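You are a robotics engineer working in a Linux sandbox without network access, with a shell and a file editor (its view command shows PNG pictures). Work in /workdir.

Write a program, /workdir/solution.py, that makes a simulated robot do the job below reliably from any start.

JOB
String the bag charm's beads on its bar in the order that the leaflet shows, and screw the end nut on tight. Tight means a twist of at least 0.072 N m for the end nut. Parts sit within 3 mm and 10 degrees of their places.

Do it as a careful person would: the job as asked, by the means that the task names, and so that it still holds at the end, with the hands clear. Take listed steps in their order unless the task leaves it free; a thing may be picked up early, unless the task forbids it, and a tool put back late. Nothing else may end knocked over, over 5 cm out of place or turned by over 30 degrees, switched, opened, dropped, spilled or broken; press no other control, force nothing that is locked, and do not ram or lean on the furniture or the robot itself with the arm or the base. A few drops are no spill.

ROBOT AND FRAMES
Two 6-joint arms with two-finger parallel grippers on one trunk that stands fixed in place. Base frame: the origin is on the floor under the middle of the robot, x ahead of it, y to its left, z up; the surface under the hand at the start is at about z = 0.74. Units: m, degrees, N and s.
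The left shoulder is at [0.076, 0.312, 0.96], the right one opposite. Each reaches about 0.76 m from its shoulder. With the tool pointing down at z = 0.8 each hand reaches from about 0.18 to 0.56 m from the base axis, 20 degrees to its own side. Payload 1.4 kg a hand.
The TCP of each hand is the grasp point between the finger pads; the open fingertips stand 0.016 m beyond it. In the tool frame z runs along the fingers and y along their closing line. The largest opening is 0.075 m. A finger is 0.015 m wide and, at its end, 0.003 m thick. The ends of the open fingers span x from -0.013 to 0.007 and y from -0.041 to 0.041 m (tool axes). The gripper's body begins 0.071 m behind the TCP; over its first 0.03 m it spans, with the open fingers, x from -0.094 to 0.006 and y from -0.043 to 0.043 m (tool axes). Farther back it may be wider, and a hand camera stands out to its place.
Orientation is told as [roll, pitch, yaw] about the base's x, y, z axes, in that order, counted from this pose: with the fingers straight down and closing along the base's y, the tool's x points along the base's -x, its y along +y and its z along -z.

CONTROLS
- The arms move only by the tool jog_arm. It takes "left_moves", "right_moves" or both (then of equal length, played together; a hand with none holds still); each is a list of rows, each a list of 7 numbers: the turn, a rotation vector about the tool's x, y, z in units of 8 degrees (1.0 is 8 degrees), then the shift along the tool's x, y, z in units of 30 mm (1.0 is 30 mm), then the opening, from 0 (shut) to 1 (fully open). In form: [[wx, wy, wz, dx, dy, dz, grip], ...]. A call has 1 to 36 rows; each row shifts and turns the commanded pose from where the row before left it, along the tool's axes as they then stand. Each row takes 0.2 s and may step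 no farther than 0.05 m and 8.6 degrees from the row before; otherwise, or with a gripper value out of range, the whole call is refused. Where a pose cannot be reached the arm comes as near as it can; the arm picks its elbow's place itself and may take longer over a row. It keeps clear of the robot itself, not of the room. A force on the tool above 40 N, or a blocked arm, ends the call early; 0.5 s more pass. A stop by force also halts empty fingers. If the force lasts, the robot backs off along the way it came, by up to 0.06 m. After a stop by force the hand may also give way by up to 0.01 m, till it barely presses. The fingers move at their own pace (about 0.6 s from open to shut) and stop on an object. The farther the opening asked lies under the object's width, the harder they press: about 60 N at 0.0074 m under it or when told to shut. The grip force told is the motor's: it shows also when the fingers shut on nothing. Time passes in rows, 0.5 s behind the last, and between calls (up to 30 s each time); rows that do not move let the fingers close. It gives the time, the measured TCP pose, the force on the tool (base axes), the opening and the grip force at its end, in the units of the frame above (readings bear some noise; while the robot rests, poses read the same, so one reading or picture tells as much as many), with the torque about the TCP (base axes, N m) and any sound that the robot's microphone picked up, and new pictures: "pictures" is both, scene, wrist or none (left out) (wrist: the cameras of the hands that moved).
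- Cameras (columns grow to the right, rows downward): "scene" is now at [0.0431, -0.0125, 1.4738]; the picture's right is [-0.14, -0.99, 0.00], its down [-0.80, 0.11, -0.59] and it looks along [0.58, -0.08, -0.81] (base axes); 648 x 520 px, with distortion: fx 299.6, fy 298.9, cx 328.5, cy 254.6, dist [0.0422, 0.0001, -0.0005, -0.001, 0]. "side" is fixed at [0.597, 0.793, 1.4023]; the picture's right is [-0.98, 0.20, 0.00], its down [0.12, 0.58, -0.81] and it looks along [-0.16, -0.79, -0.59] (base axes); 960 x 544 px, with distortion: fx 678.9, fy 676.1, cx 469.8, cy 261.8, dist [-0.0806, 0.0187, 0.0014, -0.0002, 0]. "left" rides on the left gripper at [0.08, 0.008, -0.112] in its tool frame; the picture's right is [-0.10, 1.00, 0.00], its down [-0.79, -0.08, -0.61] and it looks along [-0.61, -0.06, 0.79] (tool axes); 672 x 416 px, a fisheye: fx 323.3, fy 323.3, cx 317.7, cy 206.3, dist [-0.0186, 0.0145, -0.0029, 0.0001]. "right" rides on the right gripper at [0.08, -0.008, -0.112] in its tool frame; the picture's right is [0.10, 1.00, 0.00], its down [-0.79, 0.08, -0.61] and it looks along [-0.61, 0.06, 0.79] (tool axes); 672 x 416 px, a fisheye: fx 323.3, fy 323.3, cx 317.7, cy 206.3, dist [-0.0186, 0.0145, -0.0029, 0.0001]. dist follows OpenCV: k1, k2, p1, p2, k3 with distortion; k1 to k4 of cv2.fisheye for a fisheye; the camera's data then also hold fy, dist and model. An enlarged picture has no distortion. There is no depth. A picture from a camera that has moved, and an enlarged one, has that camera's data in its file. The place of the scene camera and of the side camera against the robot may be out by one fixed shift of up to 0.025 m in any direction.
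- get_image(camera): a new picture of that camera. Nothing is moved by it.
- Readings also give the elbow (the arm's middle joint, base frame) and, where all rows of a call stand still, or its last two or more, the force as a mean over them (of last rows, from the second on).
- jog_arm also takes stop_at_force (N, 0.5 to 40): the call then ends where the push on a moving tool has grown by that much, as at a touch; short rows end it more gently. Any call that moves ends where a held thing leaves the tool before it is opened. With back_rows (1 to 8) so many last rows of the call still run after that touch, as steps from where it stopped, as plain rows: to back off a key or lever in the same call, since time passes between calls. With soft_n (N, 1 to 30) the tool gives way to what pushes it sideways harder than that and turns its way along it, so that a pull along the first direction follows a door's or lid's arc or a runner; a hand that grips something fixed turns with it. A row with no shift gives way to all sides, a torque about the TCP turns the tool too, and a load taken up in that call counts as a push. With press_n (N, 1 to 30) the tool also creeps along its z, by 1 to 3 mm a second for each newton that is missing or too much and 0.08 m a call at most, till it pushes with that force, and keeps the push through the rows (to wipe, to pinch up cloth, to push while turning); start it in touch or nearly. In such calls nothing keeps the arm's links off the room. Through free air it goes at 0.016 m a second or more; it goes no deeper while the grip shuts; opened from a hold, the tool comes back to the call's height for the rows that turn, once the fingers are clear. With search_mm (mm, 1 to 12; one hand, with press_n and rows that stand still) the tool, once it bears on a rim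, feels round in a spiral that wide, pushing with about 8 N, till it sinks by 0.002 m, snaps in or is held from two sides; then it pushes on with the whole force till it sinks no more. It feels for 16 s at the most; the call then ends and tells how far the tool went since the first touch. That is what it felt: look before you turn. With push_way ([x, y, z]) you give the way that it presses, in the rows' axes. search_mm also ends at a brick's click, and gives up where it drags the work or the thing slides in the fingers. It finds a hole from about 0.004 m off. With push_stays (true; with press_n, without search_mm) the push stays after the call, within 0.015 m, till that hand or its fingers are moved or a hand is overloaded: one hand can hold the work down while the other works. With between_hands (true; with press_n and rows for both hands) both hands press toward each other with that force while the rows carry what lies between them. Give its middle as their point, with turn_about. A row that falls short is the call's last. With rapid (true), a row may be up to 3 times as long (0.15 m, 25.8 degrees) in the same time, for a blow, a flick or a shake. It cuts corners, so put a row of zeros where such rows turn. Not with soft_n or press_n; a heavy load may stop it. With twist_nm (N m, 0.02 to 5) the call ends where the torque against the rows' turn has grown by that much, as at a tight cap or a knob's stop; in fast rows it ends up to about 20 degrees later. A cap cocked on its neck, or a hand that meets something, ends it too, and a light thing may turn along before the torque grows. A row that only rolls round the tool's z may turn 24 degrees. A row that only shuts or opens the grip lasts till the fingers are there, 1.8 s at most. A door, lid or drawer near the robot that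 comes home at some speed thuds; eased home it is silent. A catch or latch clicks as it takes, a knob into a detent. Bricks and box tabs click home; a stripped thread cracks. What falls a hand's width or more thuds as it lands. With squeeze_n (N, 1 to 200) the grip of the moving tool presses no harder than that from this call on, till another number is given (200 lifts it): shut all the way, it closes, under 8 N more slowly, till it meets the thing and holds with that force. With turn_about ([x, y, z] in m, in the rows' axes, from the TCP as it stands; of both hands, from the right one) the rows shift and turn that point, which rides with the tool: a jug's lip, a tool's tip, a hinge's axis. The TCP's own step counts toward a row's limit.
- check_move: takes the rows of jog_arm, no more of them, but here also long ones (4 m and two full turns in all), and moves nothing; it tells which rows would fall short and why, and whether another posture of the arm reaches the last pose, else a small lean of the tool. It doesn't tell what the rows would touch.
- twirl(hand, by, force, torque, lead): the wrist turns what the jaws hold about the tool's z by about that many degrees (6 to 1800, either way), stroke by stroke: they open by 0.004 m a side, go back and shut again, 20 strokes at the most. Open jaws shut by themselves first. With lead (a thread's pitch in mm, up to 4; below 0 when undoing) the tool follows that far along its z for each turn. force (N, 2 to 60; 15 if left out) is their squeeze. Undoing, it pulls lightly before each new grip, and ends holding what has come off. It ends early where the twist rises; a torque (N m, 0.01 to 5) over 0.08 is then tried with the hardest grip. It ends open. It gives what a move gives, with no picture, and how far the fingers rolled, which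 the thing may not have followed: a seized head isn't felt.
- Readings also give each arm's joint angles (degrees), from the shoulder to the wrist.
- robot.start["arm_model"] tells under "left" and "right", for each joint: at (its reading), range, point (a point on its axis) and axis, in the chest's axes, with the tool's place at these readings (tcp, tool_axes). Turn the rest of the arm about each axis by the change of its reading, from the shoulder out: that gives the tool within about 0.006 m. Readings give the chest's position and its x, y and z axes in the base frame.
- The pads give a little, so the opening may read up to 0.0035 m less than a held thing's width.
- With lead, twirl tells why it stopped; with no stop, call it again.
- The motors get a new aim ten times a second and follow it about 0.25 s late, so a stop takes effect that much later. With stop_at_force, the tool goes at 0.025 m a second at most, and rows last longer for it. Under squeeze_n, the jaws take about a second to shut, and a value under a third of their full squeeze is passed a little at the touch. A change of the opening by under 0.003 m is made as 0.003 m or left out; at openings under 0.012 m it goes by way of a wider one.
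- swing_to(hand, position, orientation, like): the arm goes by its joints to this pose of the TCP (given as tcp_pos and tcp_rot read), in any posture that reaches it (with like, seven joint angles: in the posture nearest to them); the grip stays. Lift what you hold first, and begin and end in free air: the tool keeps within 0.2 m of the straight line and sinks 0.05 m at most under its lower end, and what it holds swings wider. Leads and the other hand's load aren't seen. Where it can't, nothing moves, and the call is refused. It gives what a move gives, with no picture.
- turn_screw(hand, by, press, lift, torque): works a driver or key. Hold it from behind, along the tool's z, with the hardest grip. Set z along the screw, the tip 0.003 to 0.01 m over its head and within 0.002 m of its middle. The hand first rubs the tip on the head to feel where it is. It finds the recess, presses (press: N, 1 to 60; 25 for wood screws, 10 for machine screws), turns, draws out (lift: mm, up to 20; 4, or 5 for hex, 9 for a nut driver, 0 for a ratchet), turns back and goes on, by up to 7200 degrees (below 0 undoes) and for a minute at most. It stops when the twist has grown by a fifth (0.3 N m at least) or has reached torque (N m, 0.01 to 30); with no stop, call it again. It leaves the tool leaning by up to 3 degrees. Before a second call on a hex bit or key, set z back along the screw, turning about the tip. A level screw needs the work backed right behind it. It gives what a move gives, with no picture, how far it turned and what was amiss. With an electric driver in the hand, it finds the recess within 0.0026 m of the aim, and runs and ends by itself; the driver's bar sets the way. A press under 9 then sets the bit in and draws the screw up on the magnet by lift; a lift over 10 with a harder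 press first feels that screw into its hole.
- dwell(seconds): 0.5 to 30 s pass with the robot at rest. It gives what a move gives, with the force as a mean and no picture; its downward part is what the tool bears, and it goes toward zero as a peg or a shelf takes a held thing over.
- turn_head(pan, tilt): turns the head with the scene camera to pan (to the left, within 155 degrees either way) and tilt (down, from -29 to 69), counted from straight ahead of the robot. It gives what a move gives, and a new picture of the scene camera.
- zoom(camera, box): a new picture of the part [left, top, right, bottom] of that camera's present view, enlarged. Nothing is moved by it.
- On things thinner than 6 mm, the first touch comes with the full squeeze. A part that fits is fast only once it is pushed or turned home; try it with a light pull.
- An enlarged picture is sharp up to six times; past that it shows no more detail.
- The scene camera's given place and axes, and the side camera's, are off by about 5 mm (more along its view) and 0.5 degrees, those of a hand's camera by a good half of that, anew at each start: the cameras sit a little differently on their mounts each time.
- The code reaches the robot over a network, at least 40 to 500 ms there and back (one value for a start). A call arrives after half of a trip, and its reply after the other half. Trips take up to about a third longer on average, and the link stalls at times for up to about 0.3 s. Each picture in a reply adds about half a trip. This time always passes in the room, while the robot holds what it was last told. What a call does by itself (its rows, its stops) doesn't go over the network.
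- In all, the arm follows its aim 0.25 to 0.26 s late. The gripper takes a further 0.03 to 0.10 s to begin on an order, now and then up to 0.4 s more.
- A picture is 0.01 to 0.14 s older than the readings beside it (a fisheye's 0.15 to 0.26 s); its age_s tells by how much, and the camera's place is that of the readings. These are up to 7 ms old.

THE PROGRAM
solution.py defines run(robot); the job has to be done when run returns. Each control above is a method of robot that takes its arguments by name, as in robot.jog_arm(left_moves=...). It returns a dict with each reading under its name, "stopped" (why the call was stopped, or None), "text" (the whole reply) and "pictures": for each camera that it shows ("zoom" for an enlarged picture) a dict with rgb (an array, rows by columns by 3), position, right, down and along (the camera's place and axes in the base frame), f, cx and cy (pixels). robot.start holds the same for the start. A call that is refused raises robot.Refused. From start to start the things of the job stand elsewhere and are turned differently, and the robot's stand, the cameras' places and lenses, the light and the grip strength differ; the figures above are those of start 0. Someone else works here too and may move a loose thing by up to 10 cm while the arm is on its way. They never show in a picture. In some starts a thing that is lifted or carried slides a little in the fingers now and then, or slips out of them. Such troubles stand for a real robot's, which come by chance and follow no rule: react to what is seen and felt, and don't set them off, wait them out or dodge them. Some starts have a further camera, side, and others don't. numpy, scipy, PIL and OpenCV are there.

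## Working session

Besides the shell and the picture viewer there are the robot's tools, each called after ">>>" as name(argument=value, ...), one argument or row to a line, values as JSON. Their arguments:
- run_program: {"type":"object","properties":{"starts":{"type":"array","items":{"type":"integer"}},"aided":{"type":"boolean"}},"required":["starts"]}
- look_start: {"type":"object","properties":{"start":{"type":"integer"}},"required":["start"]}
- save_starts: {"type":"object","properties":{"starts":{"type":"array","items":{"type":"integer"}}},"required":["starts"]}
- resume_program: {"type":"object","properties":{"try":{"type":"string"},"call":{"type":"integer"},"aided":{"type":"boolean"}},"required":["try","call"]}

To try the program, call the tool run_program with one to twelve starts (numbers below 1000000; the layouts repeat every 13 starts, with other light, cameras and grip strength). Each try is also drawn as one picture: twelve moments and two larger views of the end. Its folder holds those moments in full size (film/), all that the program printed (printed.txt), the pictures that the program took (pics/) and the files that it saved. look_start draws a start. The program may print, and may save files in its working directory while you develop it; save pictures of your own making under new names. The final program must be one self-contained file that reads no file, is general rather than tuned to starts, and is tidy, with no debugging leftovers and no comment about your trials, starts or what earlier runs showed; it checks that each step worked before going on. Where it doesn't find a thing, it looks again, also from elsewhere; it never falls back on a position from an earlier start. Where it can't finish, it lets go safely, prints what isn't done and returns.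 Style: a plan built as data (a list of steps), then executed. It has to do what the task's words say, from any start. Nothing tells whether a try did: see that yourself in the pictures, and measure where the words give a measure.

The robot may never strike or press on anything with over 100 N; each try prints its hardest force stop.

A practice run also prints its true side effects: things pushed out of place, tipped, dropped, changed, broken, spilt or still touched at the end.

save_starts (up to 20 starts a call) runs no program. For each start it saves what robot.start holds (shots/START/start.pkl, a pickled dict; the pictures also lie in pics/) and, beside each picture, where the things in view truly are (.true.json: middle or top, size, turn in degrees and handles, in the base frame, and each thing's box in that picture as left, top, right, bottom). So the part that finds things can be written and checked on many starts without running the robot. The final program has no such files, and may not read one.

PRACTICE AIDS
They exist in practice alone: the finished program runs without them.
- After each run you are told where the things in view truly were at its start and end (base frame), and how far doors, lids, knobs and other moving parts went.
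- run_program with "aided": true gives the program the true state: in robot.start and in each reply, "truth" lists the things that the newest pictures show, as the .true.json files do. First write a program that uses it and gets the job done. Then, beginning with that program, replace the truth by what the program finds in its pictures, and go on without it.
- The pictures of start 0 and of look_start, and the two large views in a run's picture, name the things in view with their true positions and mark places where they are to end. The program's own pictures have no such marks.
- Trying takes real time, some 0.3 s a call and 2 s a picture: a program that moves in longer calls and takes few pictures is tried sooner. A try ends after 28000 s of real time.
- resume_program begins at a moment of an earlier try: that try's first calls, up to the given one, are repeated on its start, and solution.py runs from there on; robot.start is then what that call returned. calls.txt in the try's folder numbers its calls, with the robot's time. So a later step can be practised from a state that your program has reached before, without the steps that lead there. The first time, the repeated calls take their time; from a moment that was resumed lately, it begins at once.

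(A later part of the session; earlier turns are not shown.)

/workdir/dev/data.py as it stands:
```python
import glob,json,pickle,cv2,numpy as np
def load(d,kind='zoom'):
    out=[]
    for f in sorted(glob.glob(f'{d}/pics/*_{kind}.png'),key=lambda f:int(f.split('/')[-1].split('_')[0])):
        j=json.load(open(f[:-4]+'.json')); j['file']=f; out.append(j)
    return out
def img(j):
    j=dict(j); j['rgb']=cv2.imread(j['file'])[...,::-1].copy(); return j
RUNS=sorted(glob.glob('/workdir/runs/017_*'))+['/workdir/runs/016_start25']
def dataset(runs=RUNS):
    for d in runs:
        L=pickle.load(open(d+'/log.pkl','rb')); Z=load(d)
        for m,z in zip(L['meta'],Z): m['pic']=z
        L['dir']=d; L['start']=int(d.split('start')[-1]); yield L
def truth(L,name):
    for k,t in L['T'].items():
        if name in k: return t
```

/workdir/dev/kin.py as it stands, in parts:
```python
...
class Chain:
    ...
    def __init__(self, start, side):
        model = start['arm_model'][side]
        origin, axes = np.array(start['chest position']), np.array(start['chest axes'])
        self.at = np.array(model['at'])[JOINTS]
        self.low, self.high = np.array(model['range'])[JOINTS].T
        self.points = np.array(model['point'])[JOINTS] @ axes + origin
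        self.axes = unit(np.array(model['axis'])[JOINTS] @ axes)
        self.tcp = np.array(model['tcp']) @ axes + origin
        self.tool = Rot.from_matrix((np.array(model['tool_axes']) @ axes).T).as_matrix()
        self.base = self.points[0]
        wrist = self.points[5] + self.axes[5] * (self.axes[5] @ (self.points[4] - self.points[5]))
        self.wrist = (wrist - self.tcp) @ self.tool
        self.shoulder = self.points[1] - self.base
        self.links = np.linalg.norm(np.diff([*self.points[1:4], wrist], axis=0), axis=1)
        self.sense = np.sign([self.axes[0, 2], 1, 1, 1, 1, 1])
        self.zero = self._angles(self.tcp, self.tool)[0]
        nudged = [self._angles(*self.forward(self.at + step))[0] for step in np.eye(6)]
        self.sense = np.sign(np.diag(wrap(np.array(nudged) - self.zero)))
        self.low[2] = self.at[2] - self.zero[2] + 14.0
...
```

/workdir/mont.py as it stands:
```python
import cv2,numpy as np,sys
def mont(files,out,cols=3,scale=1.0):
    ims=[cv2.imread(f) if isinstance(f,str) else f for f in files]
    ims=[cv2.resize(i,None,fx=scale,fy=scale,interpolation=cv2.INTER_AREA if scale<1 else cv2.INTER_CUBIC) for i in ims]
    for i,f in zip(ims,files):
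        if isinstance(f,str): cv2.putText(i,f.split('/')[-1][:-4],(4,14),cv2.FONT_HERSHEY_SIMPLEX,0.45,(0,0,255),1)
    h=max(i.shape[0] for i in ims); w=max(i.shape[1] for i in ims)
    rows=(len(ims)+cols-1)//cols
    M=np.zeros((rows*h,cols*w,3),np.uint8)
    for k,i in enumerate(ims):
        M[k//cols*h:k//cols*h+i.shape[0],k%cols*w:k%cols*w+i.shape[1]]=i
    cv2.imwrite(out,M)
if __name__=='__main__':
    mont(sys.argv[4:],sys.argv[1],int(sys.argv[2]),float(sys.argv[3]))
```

View /tmp/m1.png

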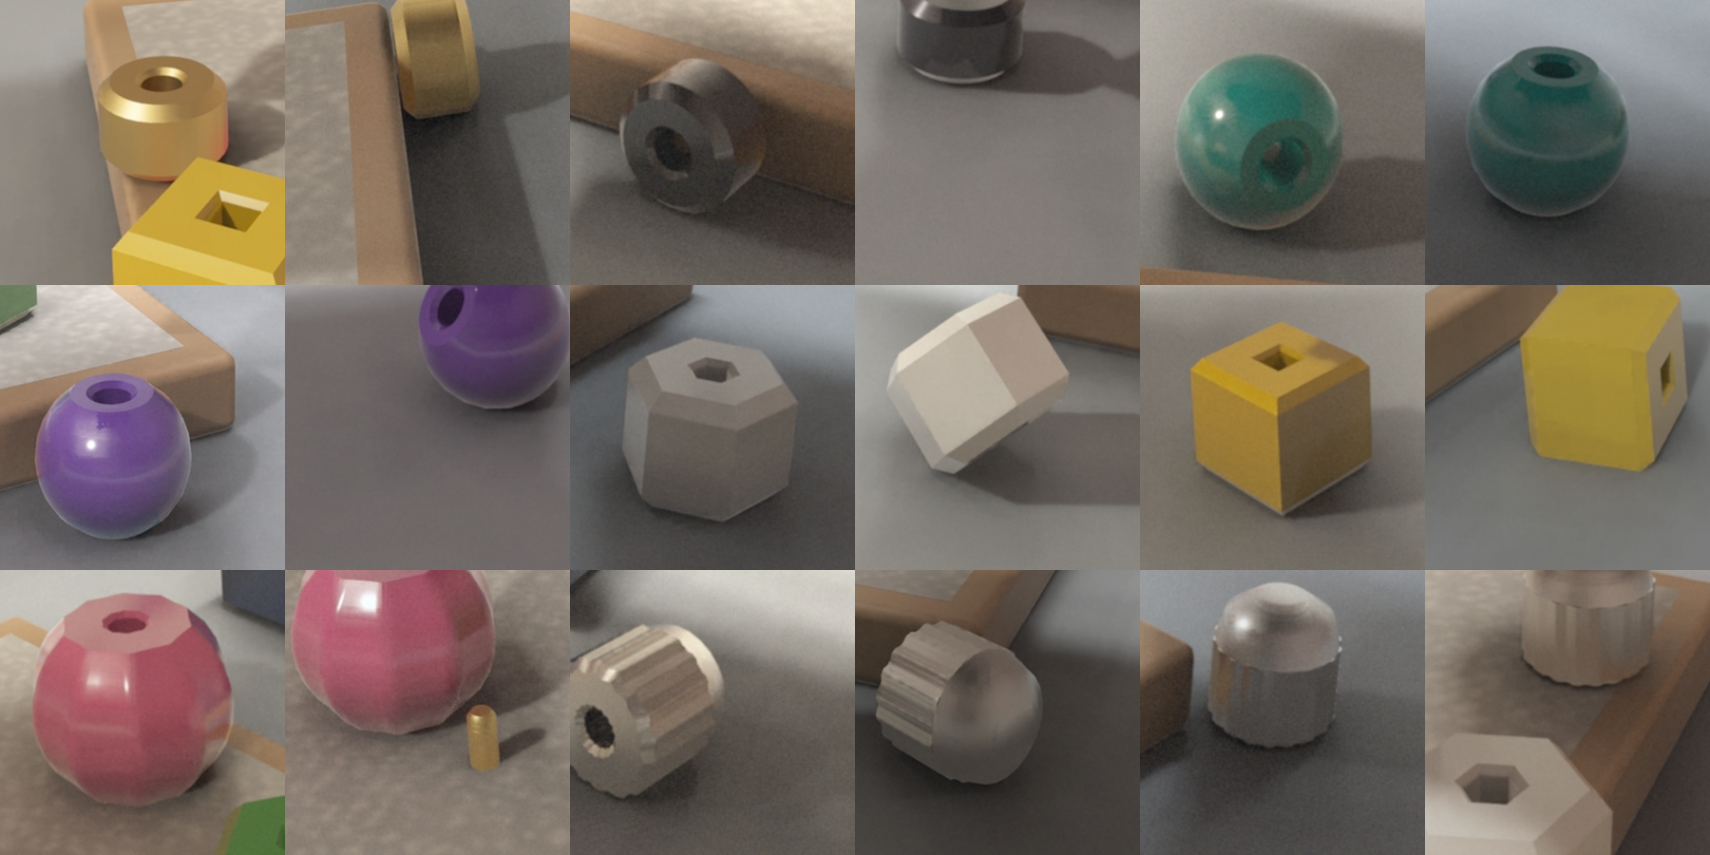

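```bash
mkdir -p /workdir/src && cd /workdir && cat > src/a_head.py <<'E'
"""Strings the bag charm's beads on their bar in the leaflet's order and screws the end nut tight."""
from dataclasses import dataclass, replace

import cv2
import numpy as np
from scipy.spatial.transform import Rotation

MM = 0.001
UP = np.array([0.0, 0.0, 1.0])
DOWN = np.diag([-1.0, 1.0, -1.0])
E
cat > src/b_geometry.py <<'E'


# ---------------------------------------------------------------------------------------------- geometry

def unit(v):
    v = np.asarray(v, float)
    return v / np.maximum(np.linalg.norm(v, axis=-1, keepdims=True), 1e-12)


def norm(v):
    return np.linalg.norm(v, axis=-1)


def wrap(degrees, period=360.0):
    return (degrees + period / 2) % period - period / 2


def angle_between(a, b):
    return np.degrees(np.arccos(np.clip((unit(a) * unit(b)).sum(-1), -1, 1)))


def azimuth(v):
    return np.degrees(np.arctan2(v[..., 1], v[..., 0]))


def turned(rotation_vector):
    return Rotation.from_rotvec(rotation_vector).as_matrix()


def turn_of(R):
    return Rotation.from_matrix(R).as_rotvec()


def euler(order, *degrees):
    angles = np.stack(np.broadcast_arrays(*degrees), -1)
    flat = Rotation.from_euler(order, angles.reshape(-1, len(order)), degrees=True).as_matrix()
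    return flat.reshape(*angles.shape[:-1], 3, 3)


def lean(yaw, tilt):
    """Tool axes with level jaws and the fingers leaning by tilt from straight down toward the bearing yaw."""
    return euler('ZY', yaw, -np.asarray(tilt)) @ DOWN


def grid(*ranges):
    return [g.ravel() for g in np.meshgrid(*ranges, indexing='ij')]


@dataclass
class Pose:
    p: np.ndarray
    R: np.ndarray

    def __matmul__(self, other):
        return Pose(self.p + self.R @ other.p, self.R @ other.R)

    def inverse(self):
        return Pose(-self.p @ self.R, self.R.T)

    def place(self, points):
        return self.p + np.asarray(points) @ self.R.T

    def local(self, points):
        return (np.asarray(points) - self.p) @ self.R

    def shifted(self, shift):
        return Pose(self.p + shift, self.R)

    def swung(self, centre, rotation_vector):
        turn = turned(rotation_vector)
        return Pose(centre + turn @ (self.p - centre), turn @ self.R)

    @property
    def axis(self):
        return self.R[:, 2]


class Chain:
    """Closed-form kinematics: a turntable, three parallel joints and two wrist joints whose axes meet."""
    JOINTS = [0, 1, 3, 4, 5, 6]
    LEAST_BEND = 14.0

    def __init__(self, start, side):
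        model = start['arm_model'][side]
        origin, axes = np.array(start['chest position']), np.array(start['chest axes'])
        self.at = np.array(model['at'])[self.JOINTS]
        self.low, self.high = np.array(model['range'], float)[self.JOINTS].T
        self.points = np.array(model['point'])[self.JOINTS] @ axes + origin
        self.axes = unit(np.array(model['axis'])[self.JOINTS] @ axes)
        self.tool = Pose(np.array(model['tcp']) @ axes + origin,
                         turned(turn_of((np.array(model['tool_axes']) @ axes).T)))
        self.base = self.points[0]
        wrist = self.points[5] + self.axes[5] * (self.axes[5] @ (self.points[4] - self.points[5]))
        self.wrist = self.tool.local(wrist)
        self.shoulder = self.points[1] - self.base
        self.links = norm(np.diff([*self.points[1:4], wrist], axis=0))
        self.zero = self._angles(self.tool.p, self.tool.R)
        nudged = [self.forward(self.at + step) for step in np.eye(6)]
        self.sense = np.sign(np.diag(wrap(np.array([self._angles(n.p, n.R) for n in nudged]) - self.zero)))
        self.low[2] = self.at[2] - self.zero[2] + self.LEAST_BEND

    def frames(self, q):
        frames = [Pose(np.zeros(3), np.eye(3))]
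        for turn, point in zip(turned(self.axes * np.radians(q - self.at)[:, None]), self.points):
            frames.append(frames[-1] @ Pose(point - turn @ point, turn))
        return frames

    def forward(self, q):
        return self.frames(q)[-1] @ self.tool

    def _angles(self, p, R):
        w = p + R @ self.wrist - self.base
        turn = np.arctan2(w[..., 1], w[..., 0])
        out = np.stack([np.cos(turn), np.sin(turn), 0 * turn], -1)
        side = np.cross(UP, out)
        z = R[..., 2]
        pitch = np.arctan2(z[..., 2], (z * out).sum(-1))
        swing = np.arcsin(np.clip((z * side).sum(-1), -1, 1))
        roll = np.arctan2(-(R[..., 0] * side).sum(-1), (R[..., 1] * side).sum(-1))
        upper, fore, hand = self.links
        r = np.hypot(w[..., 0], w[..., 1]) - np.hypot(*self.shoulder[:2]) - hand * np.cos(pitch)
        h = w[..., 2] - self.shoulder[2] - hand * np.sin(pitch)
        bend = np.arccos(np.clip((r * r + h * h - upper ** 2 - fore ** 2) / (2 * upper * fore), -1, 1))
        lift = np.arctan2(h, r) + np.arctan2(fore * np.sin(bend), upper + fore * np.cos(bend))
        return np.degrees(np.stack([turn, lift, bend, pitch - lift + bend, swing, roll], -1))

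    def inverse(self, p, R):
        return self.at + self.sense * wrap(self._angles(p, R) - self.zero)

    def margin(self, p, R):
        """Degrees left to the nearest joint limit; below zero where the pose is out of reach."""
        q = self.inverse(p, R)
        return np.minimum(q - self.low, self.high - q).min(-1)
E
cat > src/c_shapes.py <<'E'


# ------------------------------------------------------------------------------------------------ shapes

class Shape:
    """A turned body about z, as points on its edges with the two faces that meet at each.

    rings lists (radius, height, how plainly the ring shows as a crease) in mm, from the bottom up;
    rims lists the same for circles that lie on an end face.
    """
    ROUND = 48
    SPACING = 1.1 * MM

    def __init__(self, rings, rims=(), sides=0, ribs=0.0, mirrored=False):
        rings, rims = np.array(rings, float), np.array(rims, float).reshape(-1, 3)
        if mirrored:
            rings = np.vstack([(rings * [1, -1, 1])[rings[:, 1] > 0][::-1], rings])
            rims = np.vstack([rims * [1, -1, 1], rims])
        self.sides, self.mirrored = sides, mirrored
        self.radius = rings[:, 0].max() * MM
        self.bottom, self.top = rings[0, 1] * MM, rings[-1, 1] * MM
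        count = sides or self.ROUND
        self.width = 2 * self.radius * np.cos(np.pi / count)
        corners = self._corners(rings, count)
        along, up = np.roll(corners, -1, 1) - corners, np.diff(corners, axis=0)
        walls = unit(np.cross(along[:-1], up))
        faces = np.concatenate([np.tile(-UP, (1, count, 1)), walls, np.tile(UP, (1, count, 1))])
        edges = [(corners[i], along[i], faces[i], faces[i + 1], ring[2]) for i, ring in enumerate(rings)]
        edges += [(corners[i], up[i], np.roll(walls[i], 1, 0), walls[i], ribs) for i in range(len(walls))]
        for rim, points in zip(rims, self._corners(rims, count)):
            face = np.tile(UP * np.sign(rim[1]), (count, 1))
            edges.append((points, np.roll(points, -1, 0) - points, face, face, rim[2]))
        columns = []
        for begin, step, first, second, crease in edges:
            pieces = int(np.ceil(norm(step[0]) / self.SPACING))
            columns += [(begin + step * (k + 0.5) / pieces, step / pieces, first, second, np.full(count, crease))
                        for k in range(pieces)]
        self.points, self.steps, self.first, self.second, self.crease = map(np.concatenate, zip(*columns))
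        self.smooth = (self.first * self.second).sum(1) > 0.96
        self.corners = corners.reshape(-1, 3)

    @staticmethod
    def _corners(rings, count):
        angles = 2 * np.pi * np.arange(count) / count
        r, z = rings[:, :1] * MM, rings[:, 1:2] * MM
        return np.stack([r * np.cos(angles), r * np.sin(angles), z + 0 * angles], -1)

    def trace(self, pose):
        """The edges seen from the origin: points, picture normals, lengths in mm, weights, outline flags."""
        sight = unit(pose.local(np.zeros(3)) - self.points)
        first, second = (self.first * sight).sum(1), (self.second * sight).sum(1)
        outline = (first > 0) != (second > 0)
        weight = np.where(outline, 1.0, self.crease * np.clip(np.minimum(first, second) * 6, 0, 1))
        seen = np.flatnonzero(weight > 0)
        across = np.cross(self.steps[seen], sight[seen])
        outward = self.first[seen] + self.second[seen]
        facing = np.where(outline[seen] & self.smooth[seen], 0.0, np.sign((across * outward).sum(1) + 1e-12))
        normal = np.where(facing[:, None] == 0, outward, across * facing[:, None])
        points, normal = pose.place(self.points[seen]), normal @ pose.R.T
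        return points, unit(normal[:, :2]), norm(across) / MM, weight[seen], outline[seen]

    def depth(self, R):
        """How far the body reaches below its middle when it is turned by R."""
        return -(self.corners @ np.swapaxes(R, -1, -2))[..., 2].min(-1)


def ball(radius, half_height, face, bands):
    heights = half_height * np.sin(np.linspace(0, 1, bands + 1) * 1.1) / np.sin(1.1)
    bulge = (1 - (face / radius) ** 2) / half_height ** 2
    return [(radius * np.sqrt(1 - bulge * z * z), z, 0.8 * (z == heights[-1])) for z in heights]


def hole(height, mouth=3.2, bore=2.5):
    return [(mouth, height, 0.7), (bore, height - 0.7, 0.7)]


SPACER = Shape([(8.0, 3.4, 0.7), (6.4, 5.0, 0.7)], hole(5.0), mirrored=True)
ROUND = Shape(ball(10.0, 8.5, 5.3, 6), hole(8.5), mirrored=True)
MELON = Shape(ball(13.5, 10.5, 8.0, 4), hole(10.5), sides=10, ribs=0.15, mirrored=True)
HEXAGON = Shape([(10.39, 5.1, 0.6), (8.0, 7.5, 0.6)], hole(7.5, 3.5, 2.8), sides=6, ribs=0.6, mirrored=True)
CUBE = Shape([(11.31, 6.7, 0.5), (10.0, 8.0, 0.5)], hole(8.0, 4.2, 3.4), sides=4, ribs=0.7, mirrored=True)
NUT = Shape([(6.8, -8.5, 0.7), (8.0, -7.3, 0.3), (8.0, 1.5, 0.6), (7.5, 1.9, 0), (7.0, 4.0, 0), (5.9, 6.0, 0),
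             (4.2, 7.6, 0), (2.0, 8.5, 0)], [(2.9, -8.5, 0.6), (2.2, -7.9, 0.8)])
E
cat > src/d_vision.py <<'E'


# ------------------------------------------------------------------------------------------------ vision

class View:
    """A picture with its camera, whose frame has x to the right, y down and z along the view."""

    def __init__(self, picture, camera=None):
        self.rgb = picture.get('rgb')
        axes = np.array([picture['right'], picture['down'], picture['along']]).T
        self.camera = camera or Pose(np.array(picture['position'], float), turned(turn_of(axes)))
        self.K = np.array([[picture['f'], 0, picture['cx']], [0, picture.get('fy', picture['f']), picture['cy']],
                           [0, 0, 1.0]])
        self.lens = cv2.fisheye if picture.get('model') == 'fisheye' else cv2
        self.dist = np.array(picture.get('dist', np.zeros(5)), float)

    def pixel(self, points):
        local = self.camera.local(points)
        flat = self.lens.projectPoints(local.reshape(-1, 1, 3), np.zeros(3), np.zeros(3), self.K, self.dist)[0]
        return flat.reshape(*local.shape[:-1], 2)

    def ray(self, pixels):
        pixels = np.asarray(pixels, float)
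        flat = self.lens.undistortPoints(pixels.reshape(-1, 1, 2), self.K, self.dist).reshape(pixels.shape)
        return unit(np.concatenate([flat, np.ones_like(flat[..., :1])], -1)) @ self.camera.R.T

    def at_height(self, pixels, z):
        return ray_to_height(self.camera.p, self.ray(pixels), z)


def ray_to_height(origin, ray, z):
    return origin + ray * (z - origin[2]) / ray[..., 2:]


def sample(image, pixels):
    pixels = np.asarray(pixels, np.float32)
    return cv2.remap(image, pixels[..., 0], pixels[..., 1], cv2.INTER_LINEAR)


@dataclass
class Fit:
    pose: Pose
    score: float
    outline: float


class Patch:
    """A square cut from an enlarged picture, seen head-on and upright at a set scale, with its edges."""
    BINS = 12
    CHANNELS = np.array([[0.33, 0.34, 0.33], [0.8, -0.8, 0.0], [0.3, 0.3, -0.6]], np.float32)

    def __init__(self, view, centre, half, per_mm, blur=1.0):
        sight = centre - view.camera.p
        right = unit(np.cross(sight, UP))
        self.camera = Pose(view.camera.p, np.array([right, np.cross(unit(sight), right), unit(sight)]).T)
        self.distance, self.per_mm = norm(sight), per_mm
        self.f, self.middle = per_mm / MM * self.distance, round(half / MM * per_mm)
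        size = (2 * self.middle + 1,) * 2
        K = np.array([[self.f, 0, self.middle], [0, self.f, self.middle], [0, 0, 1]])
        H = view.K @ view.camera.R.T @ self.camera.R @ np.linalg.inv(K)
        shrink = view.K[0, 0] / self.f / (unit(sight) @ view.camera.axis)
        source = cv2.GaussianBlur(view.rgb, (0, 0), 0.4 * shrink) if shrink > 1.3 else view.rgb
        flags = cv2.INTER_LINEAR | cv2.WARP_INVERSE_MAP
        self.rgb = cv2.warpPerspective(source.astype(np.float32), H, size, flags=flags, borderMode=cv2.BORDER_REPLICATE)
        inside = cv2.warpPerspective(np.ones(source.shape[:2], np.float32), H, size, flags=flags)
        self.shown = cv2.erode((inside > 0.99).astype(np.float32), np.ones((5, 5)))
        self._find_edges(blur * max(1.0, 0.8 / shrink))

    def _find_edges(self, blur):
        smooth = cv2.GaussianBlur(np.log(self.rgb + 14) @ self.CHANNELS.T, (0, 0), blur)
        gain = np.hypot(blur, 0.8) * np.sqrt(2 * np.pi) / 8
        gx, gy = (cv2.Sobel(smooth, -1, *d) * gain for d in ((1, 0), (0, 1)))
        self.tensor = np.stack([(gx * gx).sum(2), (gx * gy).sum(2), (gy * gy).sum(2)], -1).astype(np.float32)
        power = self.tensor[..., 0] + self.tensor[..., 2]
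        self.faint = max(0.035 ** 2, 4 * np.quantile(power[self.shown > 0], 0.3)) if self.shown.any() else 1.0

    def pixel(self, local):
        return local[..., :2] / local[..., 2:] * self.f + self.middle

    def ray(self, pixel):
        return unit(np.append((np.asarray(pixel, float) - self.middle) / self.f, 1))

    def hide(self, points, margin):
        """Leaves out whatever lies behind the convex body with these corners."""
        local = self.camera.local(points)
        hull = cv2.convexHull(self.pixel(local[local[:, 2] > 0.02]).round().astype(np.int32))
        cv2.fillConvexPoly(self.shown, hull, 0)
        cv2.polylines(self.shown, [hull], True, 0, max(1, round(2 * margin / MM * self.per_mm)))

    def edge_maps(self, slack):
        """Per direction, how well an edge within slack of each pixel runs that way."""
        xx, xy, yy = np.moveaxis(self.tensor, -1, 0)
        power, angle = np.hypot(xx - yy, 2 * xy), 0.5 * np.arctan2(2 * xy, xx - yy)
        pixels = np.stack(np.meshgrid(*[np.arange(len(power))] * 2), -1)
        step = np.stack([np.cos(angle), np.sin(angle)], -1)
        ridge = (power >= sample(power, pixels + step)) & (power >= sample(power, pixels - step))
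        strength = ridge * power / (power + 2 * self.faint) * self.shown
        reach = slack / MM * self.per_mm
        disc = cv2.getStructuringElement(cv2.MORPH_ELLIPSE, (2 * max(1, round(reach)) + 1,) * 2)
        maps = []
        for way in np.arange(self.BINS) * np.pi / self.BINS:
            aligned = (strength * np.exp(5 * (np.cos(2 * (angle - way)) - 1))).astype(np.float32)
            maps.append(cv2.GaussianBlur(cv2.dilate(aligned, disc), (0, 0), max(0.7, 0.7 * reach)))
        maps = np.array(maps)
        return (maps - 0.7 * maps.mean(0) - 0.12) * self.shown

    def template(self, shape, pose, count):
        """Evenly drawn edge points of a shape: pixel offsets from its middle, direction bins, weight of each."""
        points, normals, lengths, weights, _ = shape.trace(pose)
        total = np.cumsum(lengths * weights)
        drawn = np.searchsorted(total, (np.arange(count) + 0.5) / count * total[-1])
        offsets = (self.pixel(points[drawn]) - self.pixel(pose.p)).round().astype(int)
        bins = (np.arctan2(normals[drawn, 1], normals[drawn, 0]) / np.pi * self.BINS).round().astype(int) % self.BINS
        return offsets, bins, total[-1] / count

    def sweep(self, maps, shape, poses, reach, stride, count=72):
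        """Scores of each pose, given in this camera's frame, shifted over a square of pixels."""
        steps = int(reach / MM * self.per_mm / stride)
        pad = steps * stride + int(2.5 * (shape.top - shape.bottom + shape.radius) / MM * self.per_mm) + self.middle // 2
        padded = np.pad(maps, ((0, 0), (pad, pad), (pad, pad)))
        span = 2 * steps * stride + 1
        windows = np.lib.stride_tricks.sliding_window_view(padded, (span, span), (1, 2))[..., ::stride, ::stride]
        scores = []
        for pose in poses:
            offsets, bins, weight = self.template(shape, pose, count)
            x, y = np.clip(offsets + self.pixel(pose.p).round().astype(int) + pad - steps * stride,
                           0, windows.shape[1] - 1).T
            scores.append(windows[bins, y, x].sum(0) * weight)
        return np.array(scores), (np.arange(2 * steps + 1) - steps) * stride

    def profiles(self, points, normals, reach):
        """Edge strength along each point's normal, with the offsets in pixels."""
        offsets = np.arange(-np.ceil(reach), np.ceil(reach) + 0.1, 0.5)
        pixels = self.pixel(points)
        xx, xy, yy = np.moveaxis(sample(self.tensor, pixels[:, None] + normals[:, None] * offsets[:, None]), -1, 0)
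        nx, ny = normals[:, :1], normals[:, 1:]
        across = xx * nx * nx + 2 * xy * nx * ny + yy * ny * ny
        strength = across / (across + self.faint) * (across / (xx + yy + 1e-9)) ** 6
        peak = np.zeros(across.shape, bool)
        peak[:, 1:-1] = (across[:, 1:-1] > across[:, :-2]) & (across[:, 1:-1] >= across[:, 2:])
        shown = sample(self.shown, pixels[:, None])[:, 0]
        return strength * peak, offsets, shown

    def refine(self, shape, pose, slack=0.7 * MM, depth=0.02, tilt=20.0):
        """Pulls a pose onto the edges near it; depth and tilt say how far it may stray along the view and turn."""
        first = pose = self.camera.inverse() @ pose
        stiffness = 1 / np.array([0.02, 0.02, depth, *np.radians([tilt] * 3)]) ** 2
        finest = max(0.13 * self.per_mm, 0.8)
        for sigma in np.maximum(slack / MM * self.per_mm * 0.78 ** np.arange(10), finest):
            points, normals, lengths, weights, outline = shape.trace(pose)
            strength, offsets, shown = self.profiles(points, normals, 2.5 * sigma + 1)
            pull = strength * np.exp(-0.5 * (offsets / sigma) ** 2)
            keen = pull ** 2
            target = (keen * offsets).sum(1) / (keen.sum(1) + 1e-9)
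            trust = lengths * weights * shown * pull.max(1) / sigma ** 2
            push = np.column_stack([normals, -(normals * points[:, :2]).sum(1) / points[:, 2]]) * self.f / points[:, 2:]
            J = np.hstack([push, np.cross(points - pose.p, push)])
            strayed = np.concatenate([pose.p - first.p, turn_of(pose.R @ first.R.T)])
            step = np.linalg.solve(J.T * trust @ J + np.diag(stiffness), J.T @ (trust * target) - stiffness * strayed)
            pose = Pose(pose.p + step[:3], turned(step[3:]) @ pose.R)
        points, normals, lengths, weights, outline = shape.trace(pose)
        strength, offsets, shown = self.profiles(points, normals, 4 * finest + 1)
        match = (strength * np.exp(-0.5 * (offsets / (1.5 * finest)) ** 2)).max(1)
        lengths = lengths * shown
        return Fit(self.camera @ pose, float((lengths * weights * (match - 0.25)).sum()),
                   float((lengths * match)[outline].sum() / (lengths[outline].sum() + 3)))
E
cat > dev/lab.py <<'E'
import sys,glob; sys.path.insert(0,'/workdir')
for _f in sorted(glob.glob('/workdir/src/*.py')): exec(compile(open(_f).read(),_f,'exec'))
exec(open('/workdir/dev/data.py').read())
from mont import mont
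import time
np.set_printoptions(precision=2,suppress=True,linewidth=170)
def overlay(view,shape,pose,half=0.018,size=280,text='',gamma=0.7,centre=None,extra=()):
    P=Patch(view,pose.p if centre is None else centre,half,size/2/(half/MM))
    I=(255*(np.clip(P.rgb,0,255)/255.)**gamma).astype(np.uint8)[...,::-1].copy()
    for sh,po in [(shape,pose),*extra]:
        if sh is None: continue
        pts,n,l,w,o=sh.trace(P.camera.inverse()@po)
        for u,oo in zip(P.pixel(pts),o): cv2.circle(I,(int(round(u[0])),int(round(u[1]))),0 if not oo else 1,(0,255,0) if oo else (0,0,255),-1)
    for i,t in enumerate(text.split('\n')): cv2.putText(I,t,(2,12+13*i),cv2.FONT_HERSHEY_SIMPLEX,0.42,(255,255,0),1)
    return I
E
cat > /tmp/t1.py <<'E'
exec(open('/workdir/dev/lab.py').read())
SH=dict(gold=SPACER,black=SPACER,teal=ROUND,purple=ROUND,pink=MELON,white=HEXAGON,yellow=CUBE); SH['end nut']=NUT
def attitudes(shape,tilts,step=12):
    out=[]
    spins=np.arange(0,360/shape.sides-1,12) if shape.sides else [0]
    for t in tilts:
        span=180 if t==90 and shape.mirrored else 360
        n=max(1,int(round(span*np.sin(np.radians(t))/step)))
        out.append(euler('ZYZ',*grid(np.arange(n)*span/n,[t],spins)))
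    return np.concatenate(out)
def search(view,shape,centre,reach,Rs):
    P=Patch(view,centre,reach+0.02,3.0,0.9); maps=P.edge_maps(0.45*MM)
    poses=[Pose(np.array([0,0,P.distance]),P.camera.R.T@R) for R in Rs]
    sc,off=P.sweep(maps,shape,poses,reach,2)
    best=sc.reshape(len(sc),-1).max(1); fits=[]; F=None
    for k in np.argsort(-best)[:4]:
        y,x=np.unravel_index(sc[k].argmax(),sc[k].shape)
        pose=Pose(P.camera.place(P.ray([P.middle+off[x],P.middle+off[y]])*P.distance),Rs[k])
        F=Patch(view,pose.p,0.02,7.0)
        fits.append(F.refine(shape,pose))
    return max(fits,key=lambda f:f.score)
if __name__=='__main__':
  out=[]
  for L in dataset():
    for m in L['meta']:
        if m['what'] in('near','hover'):
            t=truth(L,m['name']); v=View(img(m['pic'])); sh=SH[m['name']]
            tilt=t['tilt'] if m['name']=='end nut' else min(t['tilt'],180-t['tilt'])
            if m['name']=='end nut' and tilt>80: tilt=88
            t0=time.time(); f=search(v,sh,np.array(t['centre']),0.02,attitudes(sh,[tilt]))
            out.append(dict(start=L['start'],m=m,fit=(f.pose.p,f.pose.R,f.score,f.outline),t=t,dt=time.time()-t0))
  pickle.dump(out,open('/tmp/fits.pkl','wb'))
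  print(np.mean([o['dt'] for o in out]))
  ims=[]
  for n in SH:
    c=[o for o in out if o['m']['name']==n]; c.sort(key=lambda o:-o['fit'][2])
    print(n,np.array([o['fit'][2] for o in c]).round(0))
    for o in (c[0],c[6],c[-1]):
        ims.append(overlay(View(img(o['m']['pic'])),SH[n],Pose(*o['fit'][:2]),half=0.015,text=f"{o['start']} {o['fit'][2]:.0f} {o['fit'][3]:.2f}"))
  mont(ims,'/tmp/m1.png',6,1)
E
time python /tmp/t1.py
```

```text
0.05921507110962501
gold [58. 56. 56. 56. 55. 54. 53. 52. 52. 52. 51. 50. 50. 49. 49. 49. 47. 45. 45. 44. 35. 31. 29. 22.  0.  0.]
black [55. 49. 48. 48. 43. 42. 42. 41. 41. 39. 38. 38. 38. 38. 36. 36. 35. 33. 32. 31. 30. 28. 28. 26. 23. 19.]
teal [50. 49. 46. 46. 45. 45. 43. 43. 41. 40. 40. 40. 37. 37. 36. 35. 35. 35. 34. 34. 33. 31. 30. 29. 29.  8.]
purple [61. 55. 51. 49. 49. 48. 48. 46. 46. 45. 44. 43. 43. 43. 43. 42. 41. 40. 39. 38. 35. 35. 34. 32. 32. 28.]
pink [54. 53. 51. 51. 51. 50. 50. 50. 50. 49. 49. 48. 47. 47. 47. 47. 47. 47. 46. 45. 45. 45. 44. 43. 42. 42.]
white [53. 53. 51. 51. 50. 49. 49. 48. 47. 45. 45. 44. 43. 42. 41. 41. 40. 40. 40. 39. 39. 35. 35. 34. 16. 12.]
yellow [67. 67. 61. 60. 59. 59. 58. 58. 57. 56. 56. 55. 55. 54. 54. 54. 53. 52. 51. 50. 49. 48. 48. 47. 30. 30.]
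end nut [21. 21. 19. 19. 19. 17. 16. 16. 16. 16. 14. 13. 13. 13. 13. 12. 11. 10. 10. 10.  9.  9.  8.  6.  5.  3.]
real	0m16.014s
user	0m15.774s
sys	0m0.466s
```

View /tmp/m1.png

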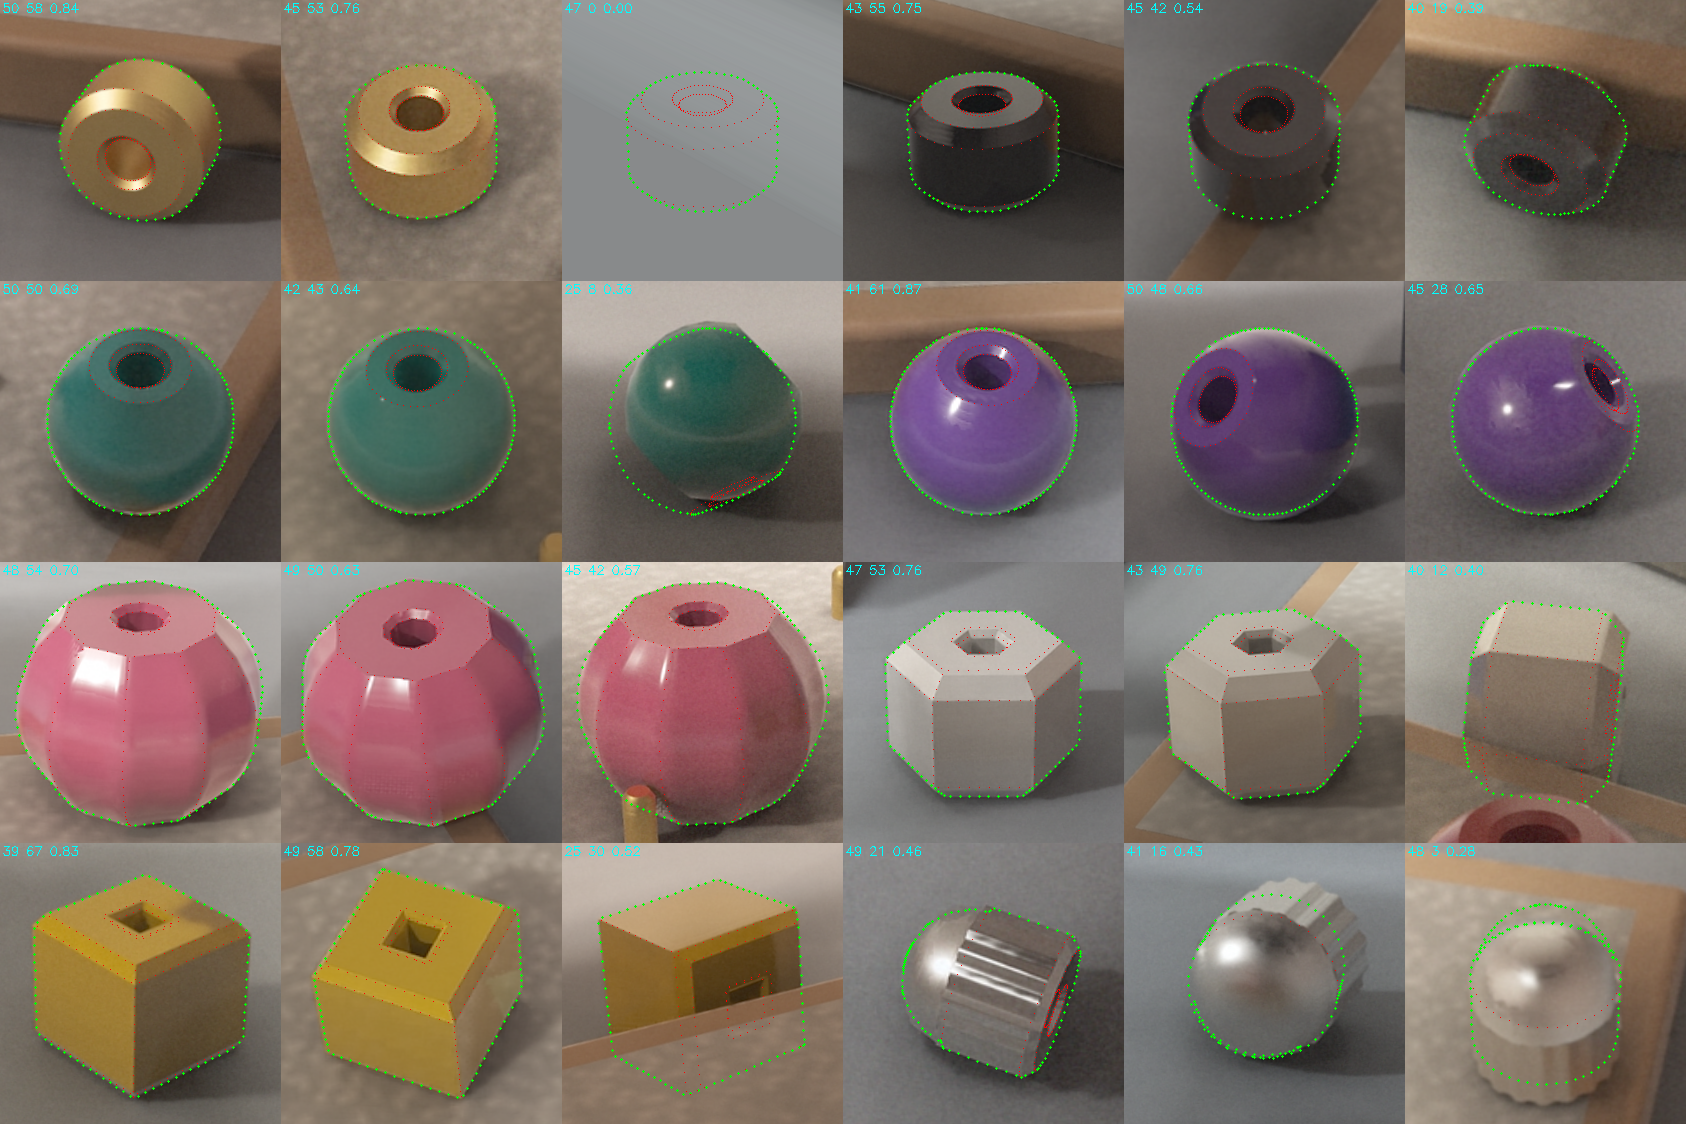

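```bash
cd /workdir && cat > /tmp/t2.py <<'E'
exec(open('/workdir/dev/lab.py').read())
out=pickle.load(open('/tmp/fits.pkl','rb'))
ims=[]
for o in out:
    if o['m']['name']=='end nut' and o['m']['what']=='near' and o['start'] in (39,40,41,43,44,45,48,49):
        I=overlay(View(img(o['m']['pic'])),None,Pose(*o['fit'][:2]),half=0.014,size=420,text=str(o['start']))
        ims.append(I)
mont(ims,'/tmp/m1.png',4,1)
E
python /tmp/t2.py
```

```text
(no output)
```

View /tmp/m1.png

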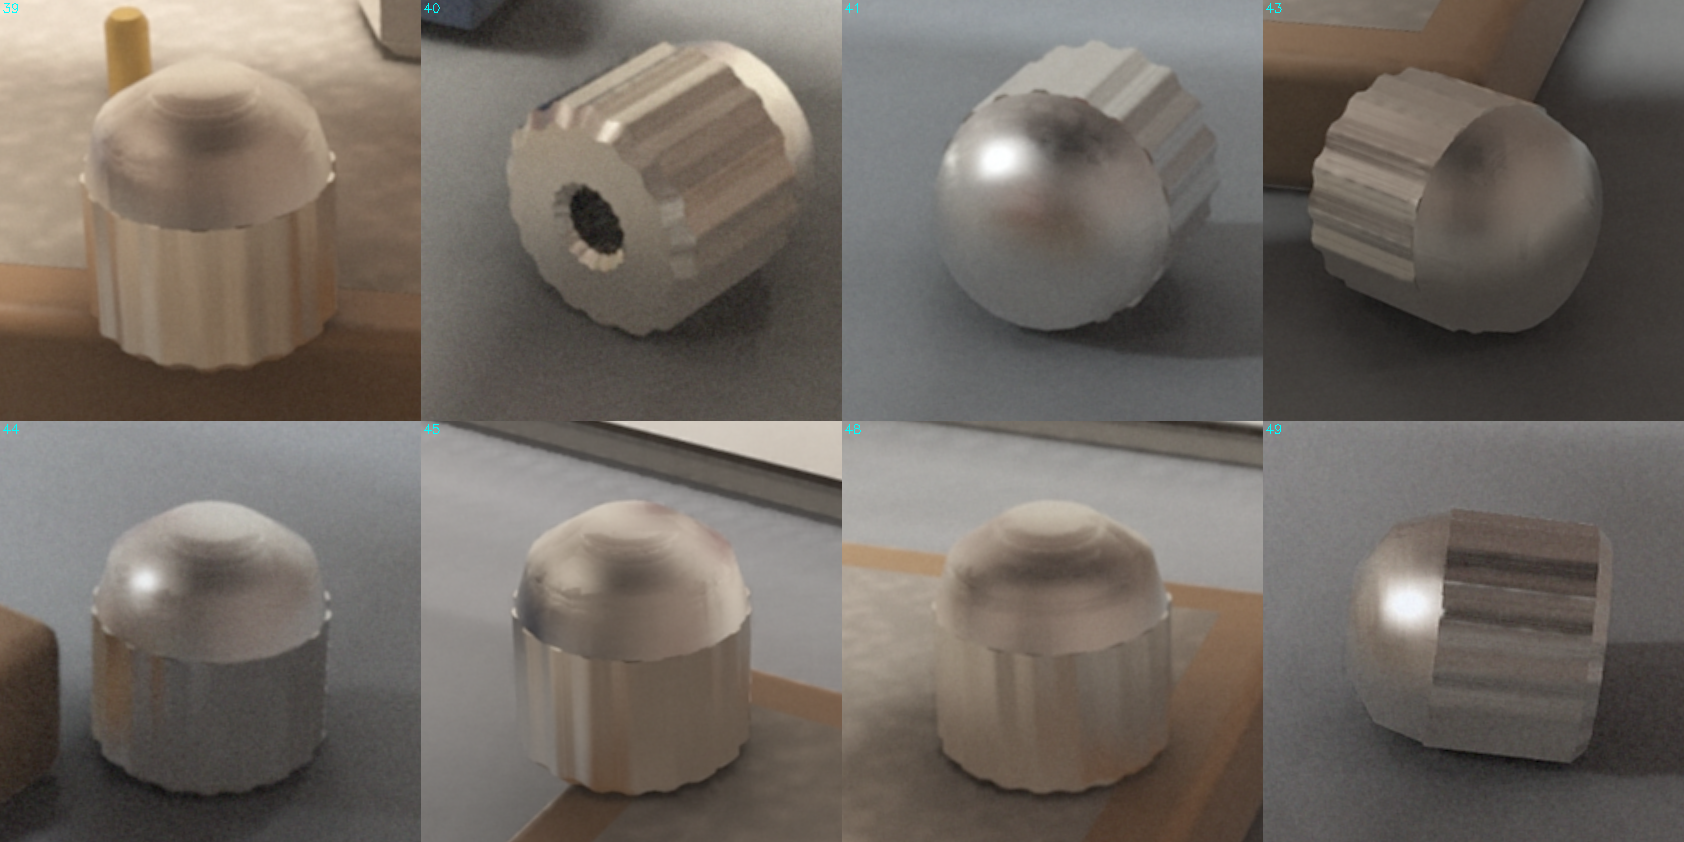

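```bash
cd /workdir && python - <<'E'
s=open('src/c_shapes.py').read()
s=s.replace("walls[i], ribs) for i in range(len(walls))]","walls[i], rib)\n                  for i, rib in enumerate(np.broadcast_to(ribs, len(walls)))]")
open('src/c_shapes.py','w').write(s)
E
cat > /tmp/t3.py <<'E'
exec(open('/tmp/t1.py').read().split("if __name__")[0])
out=pickle.load(open('/tmp/fits.pkl','rb'))
M=dict(
 spacer=(('gold','black'),lambda a:Shape([(8.0,a[0],.7),(a[1],a[2],.7)],[(a[3],a[2],.7),(a[4],a[5],.7)],mirrored=True),[3.4,6.4,5,3.2,2.5,4.3]),
 round=(('teal','purple'),lambda a:Shape([(10,0,0),(a[5],2.8,0),(a[6],5.2,0),(a[7],7.2,0),(a[0],a[1],.8)],[(a[2],a[1],.7),(a[3],a[4],.7)],mirrored=True),[5.3,8.5,3.2,2.5,7.8,9.6,8.55,6.95]),
 melon=(('pink',),lambda a:Shape([(13.5,0,0),(a[5],3.4,0),(a[6],6.4,0),(a[7],8.8,0),(a[0],a[1],.8)],[(a[2],a[1],.7),(a[3],a[4],.7)],sides=10,ribs=.15,mirrored=True),[8,10.5,3.2,2.5,9.8,13,11.75,9.95]),
 hex=(('white',),lambda a:Shape([(10.39,a[0],.6),(a[1],a[2],.6)],[(a[3],a[2],.7),(a[4],a[5],.7)],sides=6,ribs=.6,mirrored=True),[5.1,8,7.5,3.5,2.8,6.8]),
 cube=(('yellow',),lambda a:Shape([(11.31,a[0],.5),(a[1],a[2],.5)],[(a[3],a[2],.7),(a[4],a[5],.7)],sides=4,ribs=.7,mirrored=True),[6.7,10,8,4.2,3.4,7.3]),
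 nut=(('end nut',),lambda a:Shape([(a[0],-8.5,.5),(7.85,a[1],.3),(7.85,a[2],0.0),(a[3],a[2]+.02,.8),(a[4],a[5],0),(a[6],a[7],0),(0.1,8.5,0)],[(a[8],-8.5,.6),(a[9],a[10],.8)],ribs=[0,.1,0,0,0,0]),[7,-7.6,2.1,7.5,6.3,5.6,3,8,2.9,2.2,-7.9]))
for k in sys.argv[1:]:
    names,mk,a=M[k]; a=np.array(a,float); sh=mk(a); data=[]
    for o in out:
        if o['m']['name'] in names:
            v=View(img(o['m']['pic'])); t=o['t']; tilt=t['tilt'] if k=='nut' else min(t['tilt'],180-t['tilt'])
            f=search(v,sh,np.array(t['centre']),0.02,attitudes(sh,[tilt]))
            if f.score>(30 if k!='nut' else 12): data.append([Patch(v,f.pose.p,0.02,8.0),f.pose,t,o])
    data=data[:30]
    def ev(a): 
        sh=mk(a); fs=[P.refine(sh,p,slack=0.3*MM) for P,p,_,_ in data]; return np.mean([f.score for f in fs]),fs
    best,fs=ev(a); print(k,len(data),best)
    for step in (0.3,0.15,0.15,0.07):
        for i in range(len(a)):
            for sg in (1,-1):
                b=a.copy(); b[i]+=sg*step; s,g=ev(b)
                if s>best+0.02: best,a,fs=s,b,g; break
        for d,f in zip(data,fs): d[1]=f.pose
    e=[(norm(f.pose.p-d[0].camera.p)-norm(np.array(d[2]['centre'])-d[0].camera.p))*1e3 for d,f in zip(data,fs)]
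    print(k,round(best,1),a,'depth err',np.median(e).round(1),np.std(e).round(1))
    if k=='nut':
        o=np.argsort([-f.score for f in fs]); print([round(fs[i].score) for i in o])
        mont([overlay(View(img(data[i][3]['m']['pic'])),mk(a),fs[i].pose,half=0.014,text=f"{fs[i].score:.0f}") for i in o[::2]][:12],'/tmp/m1.png',6,1)
E
(python /tmp/t3.py spacer round melon > /tmp/o1 &  python /tmp/t3.py nut hex cube > /tmp/o2; wait; cat /tmp/o1 /tmp/o2)
```

```text
spacer 30 43.80225127687906
spacer 45.1 [3.48 6.48 5.   3.2  2.57 4.3 ] depth err 0.9 3.1
round 30 40.78314640551161
round 41.5 [5.37 8.5  3.27 2.5  7.87 9.6  8.62 6.95] depth err 2.2 3.5
melon 26 49.832897990798386
melon 63.6 [ 8.45 10.57  3.2   2.43  9.95 13.   11.9   9.65] depth err 0.9 2.6
nut 18 21.210212098323826
nut 28.2 [ 7.52 -7.45  2.1   7.95  6.75  5.52  3.3   8.    2.9   2.2  -7.9 ] depth err -5.5 3.5
[41, 40, 39, 35, 32, 32, 31, 30, 30, 29, 29, 27, 26, 25, 23, 21, 11, 7]
hex 24 44.5780641343869
hex 66.1 [5.48 8.38 7.5  3.13 2.35 6.88] depth err -2.2 3.8
cube 25 54.594784835723765
cube 70.9 [6.33 9.85 7.85 3.53 2.8  7.3 ] depth err -1.8 2.7
```

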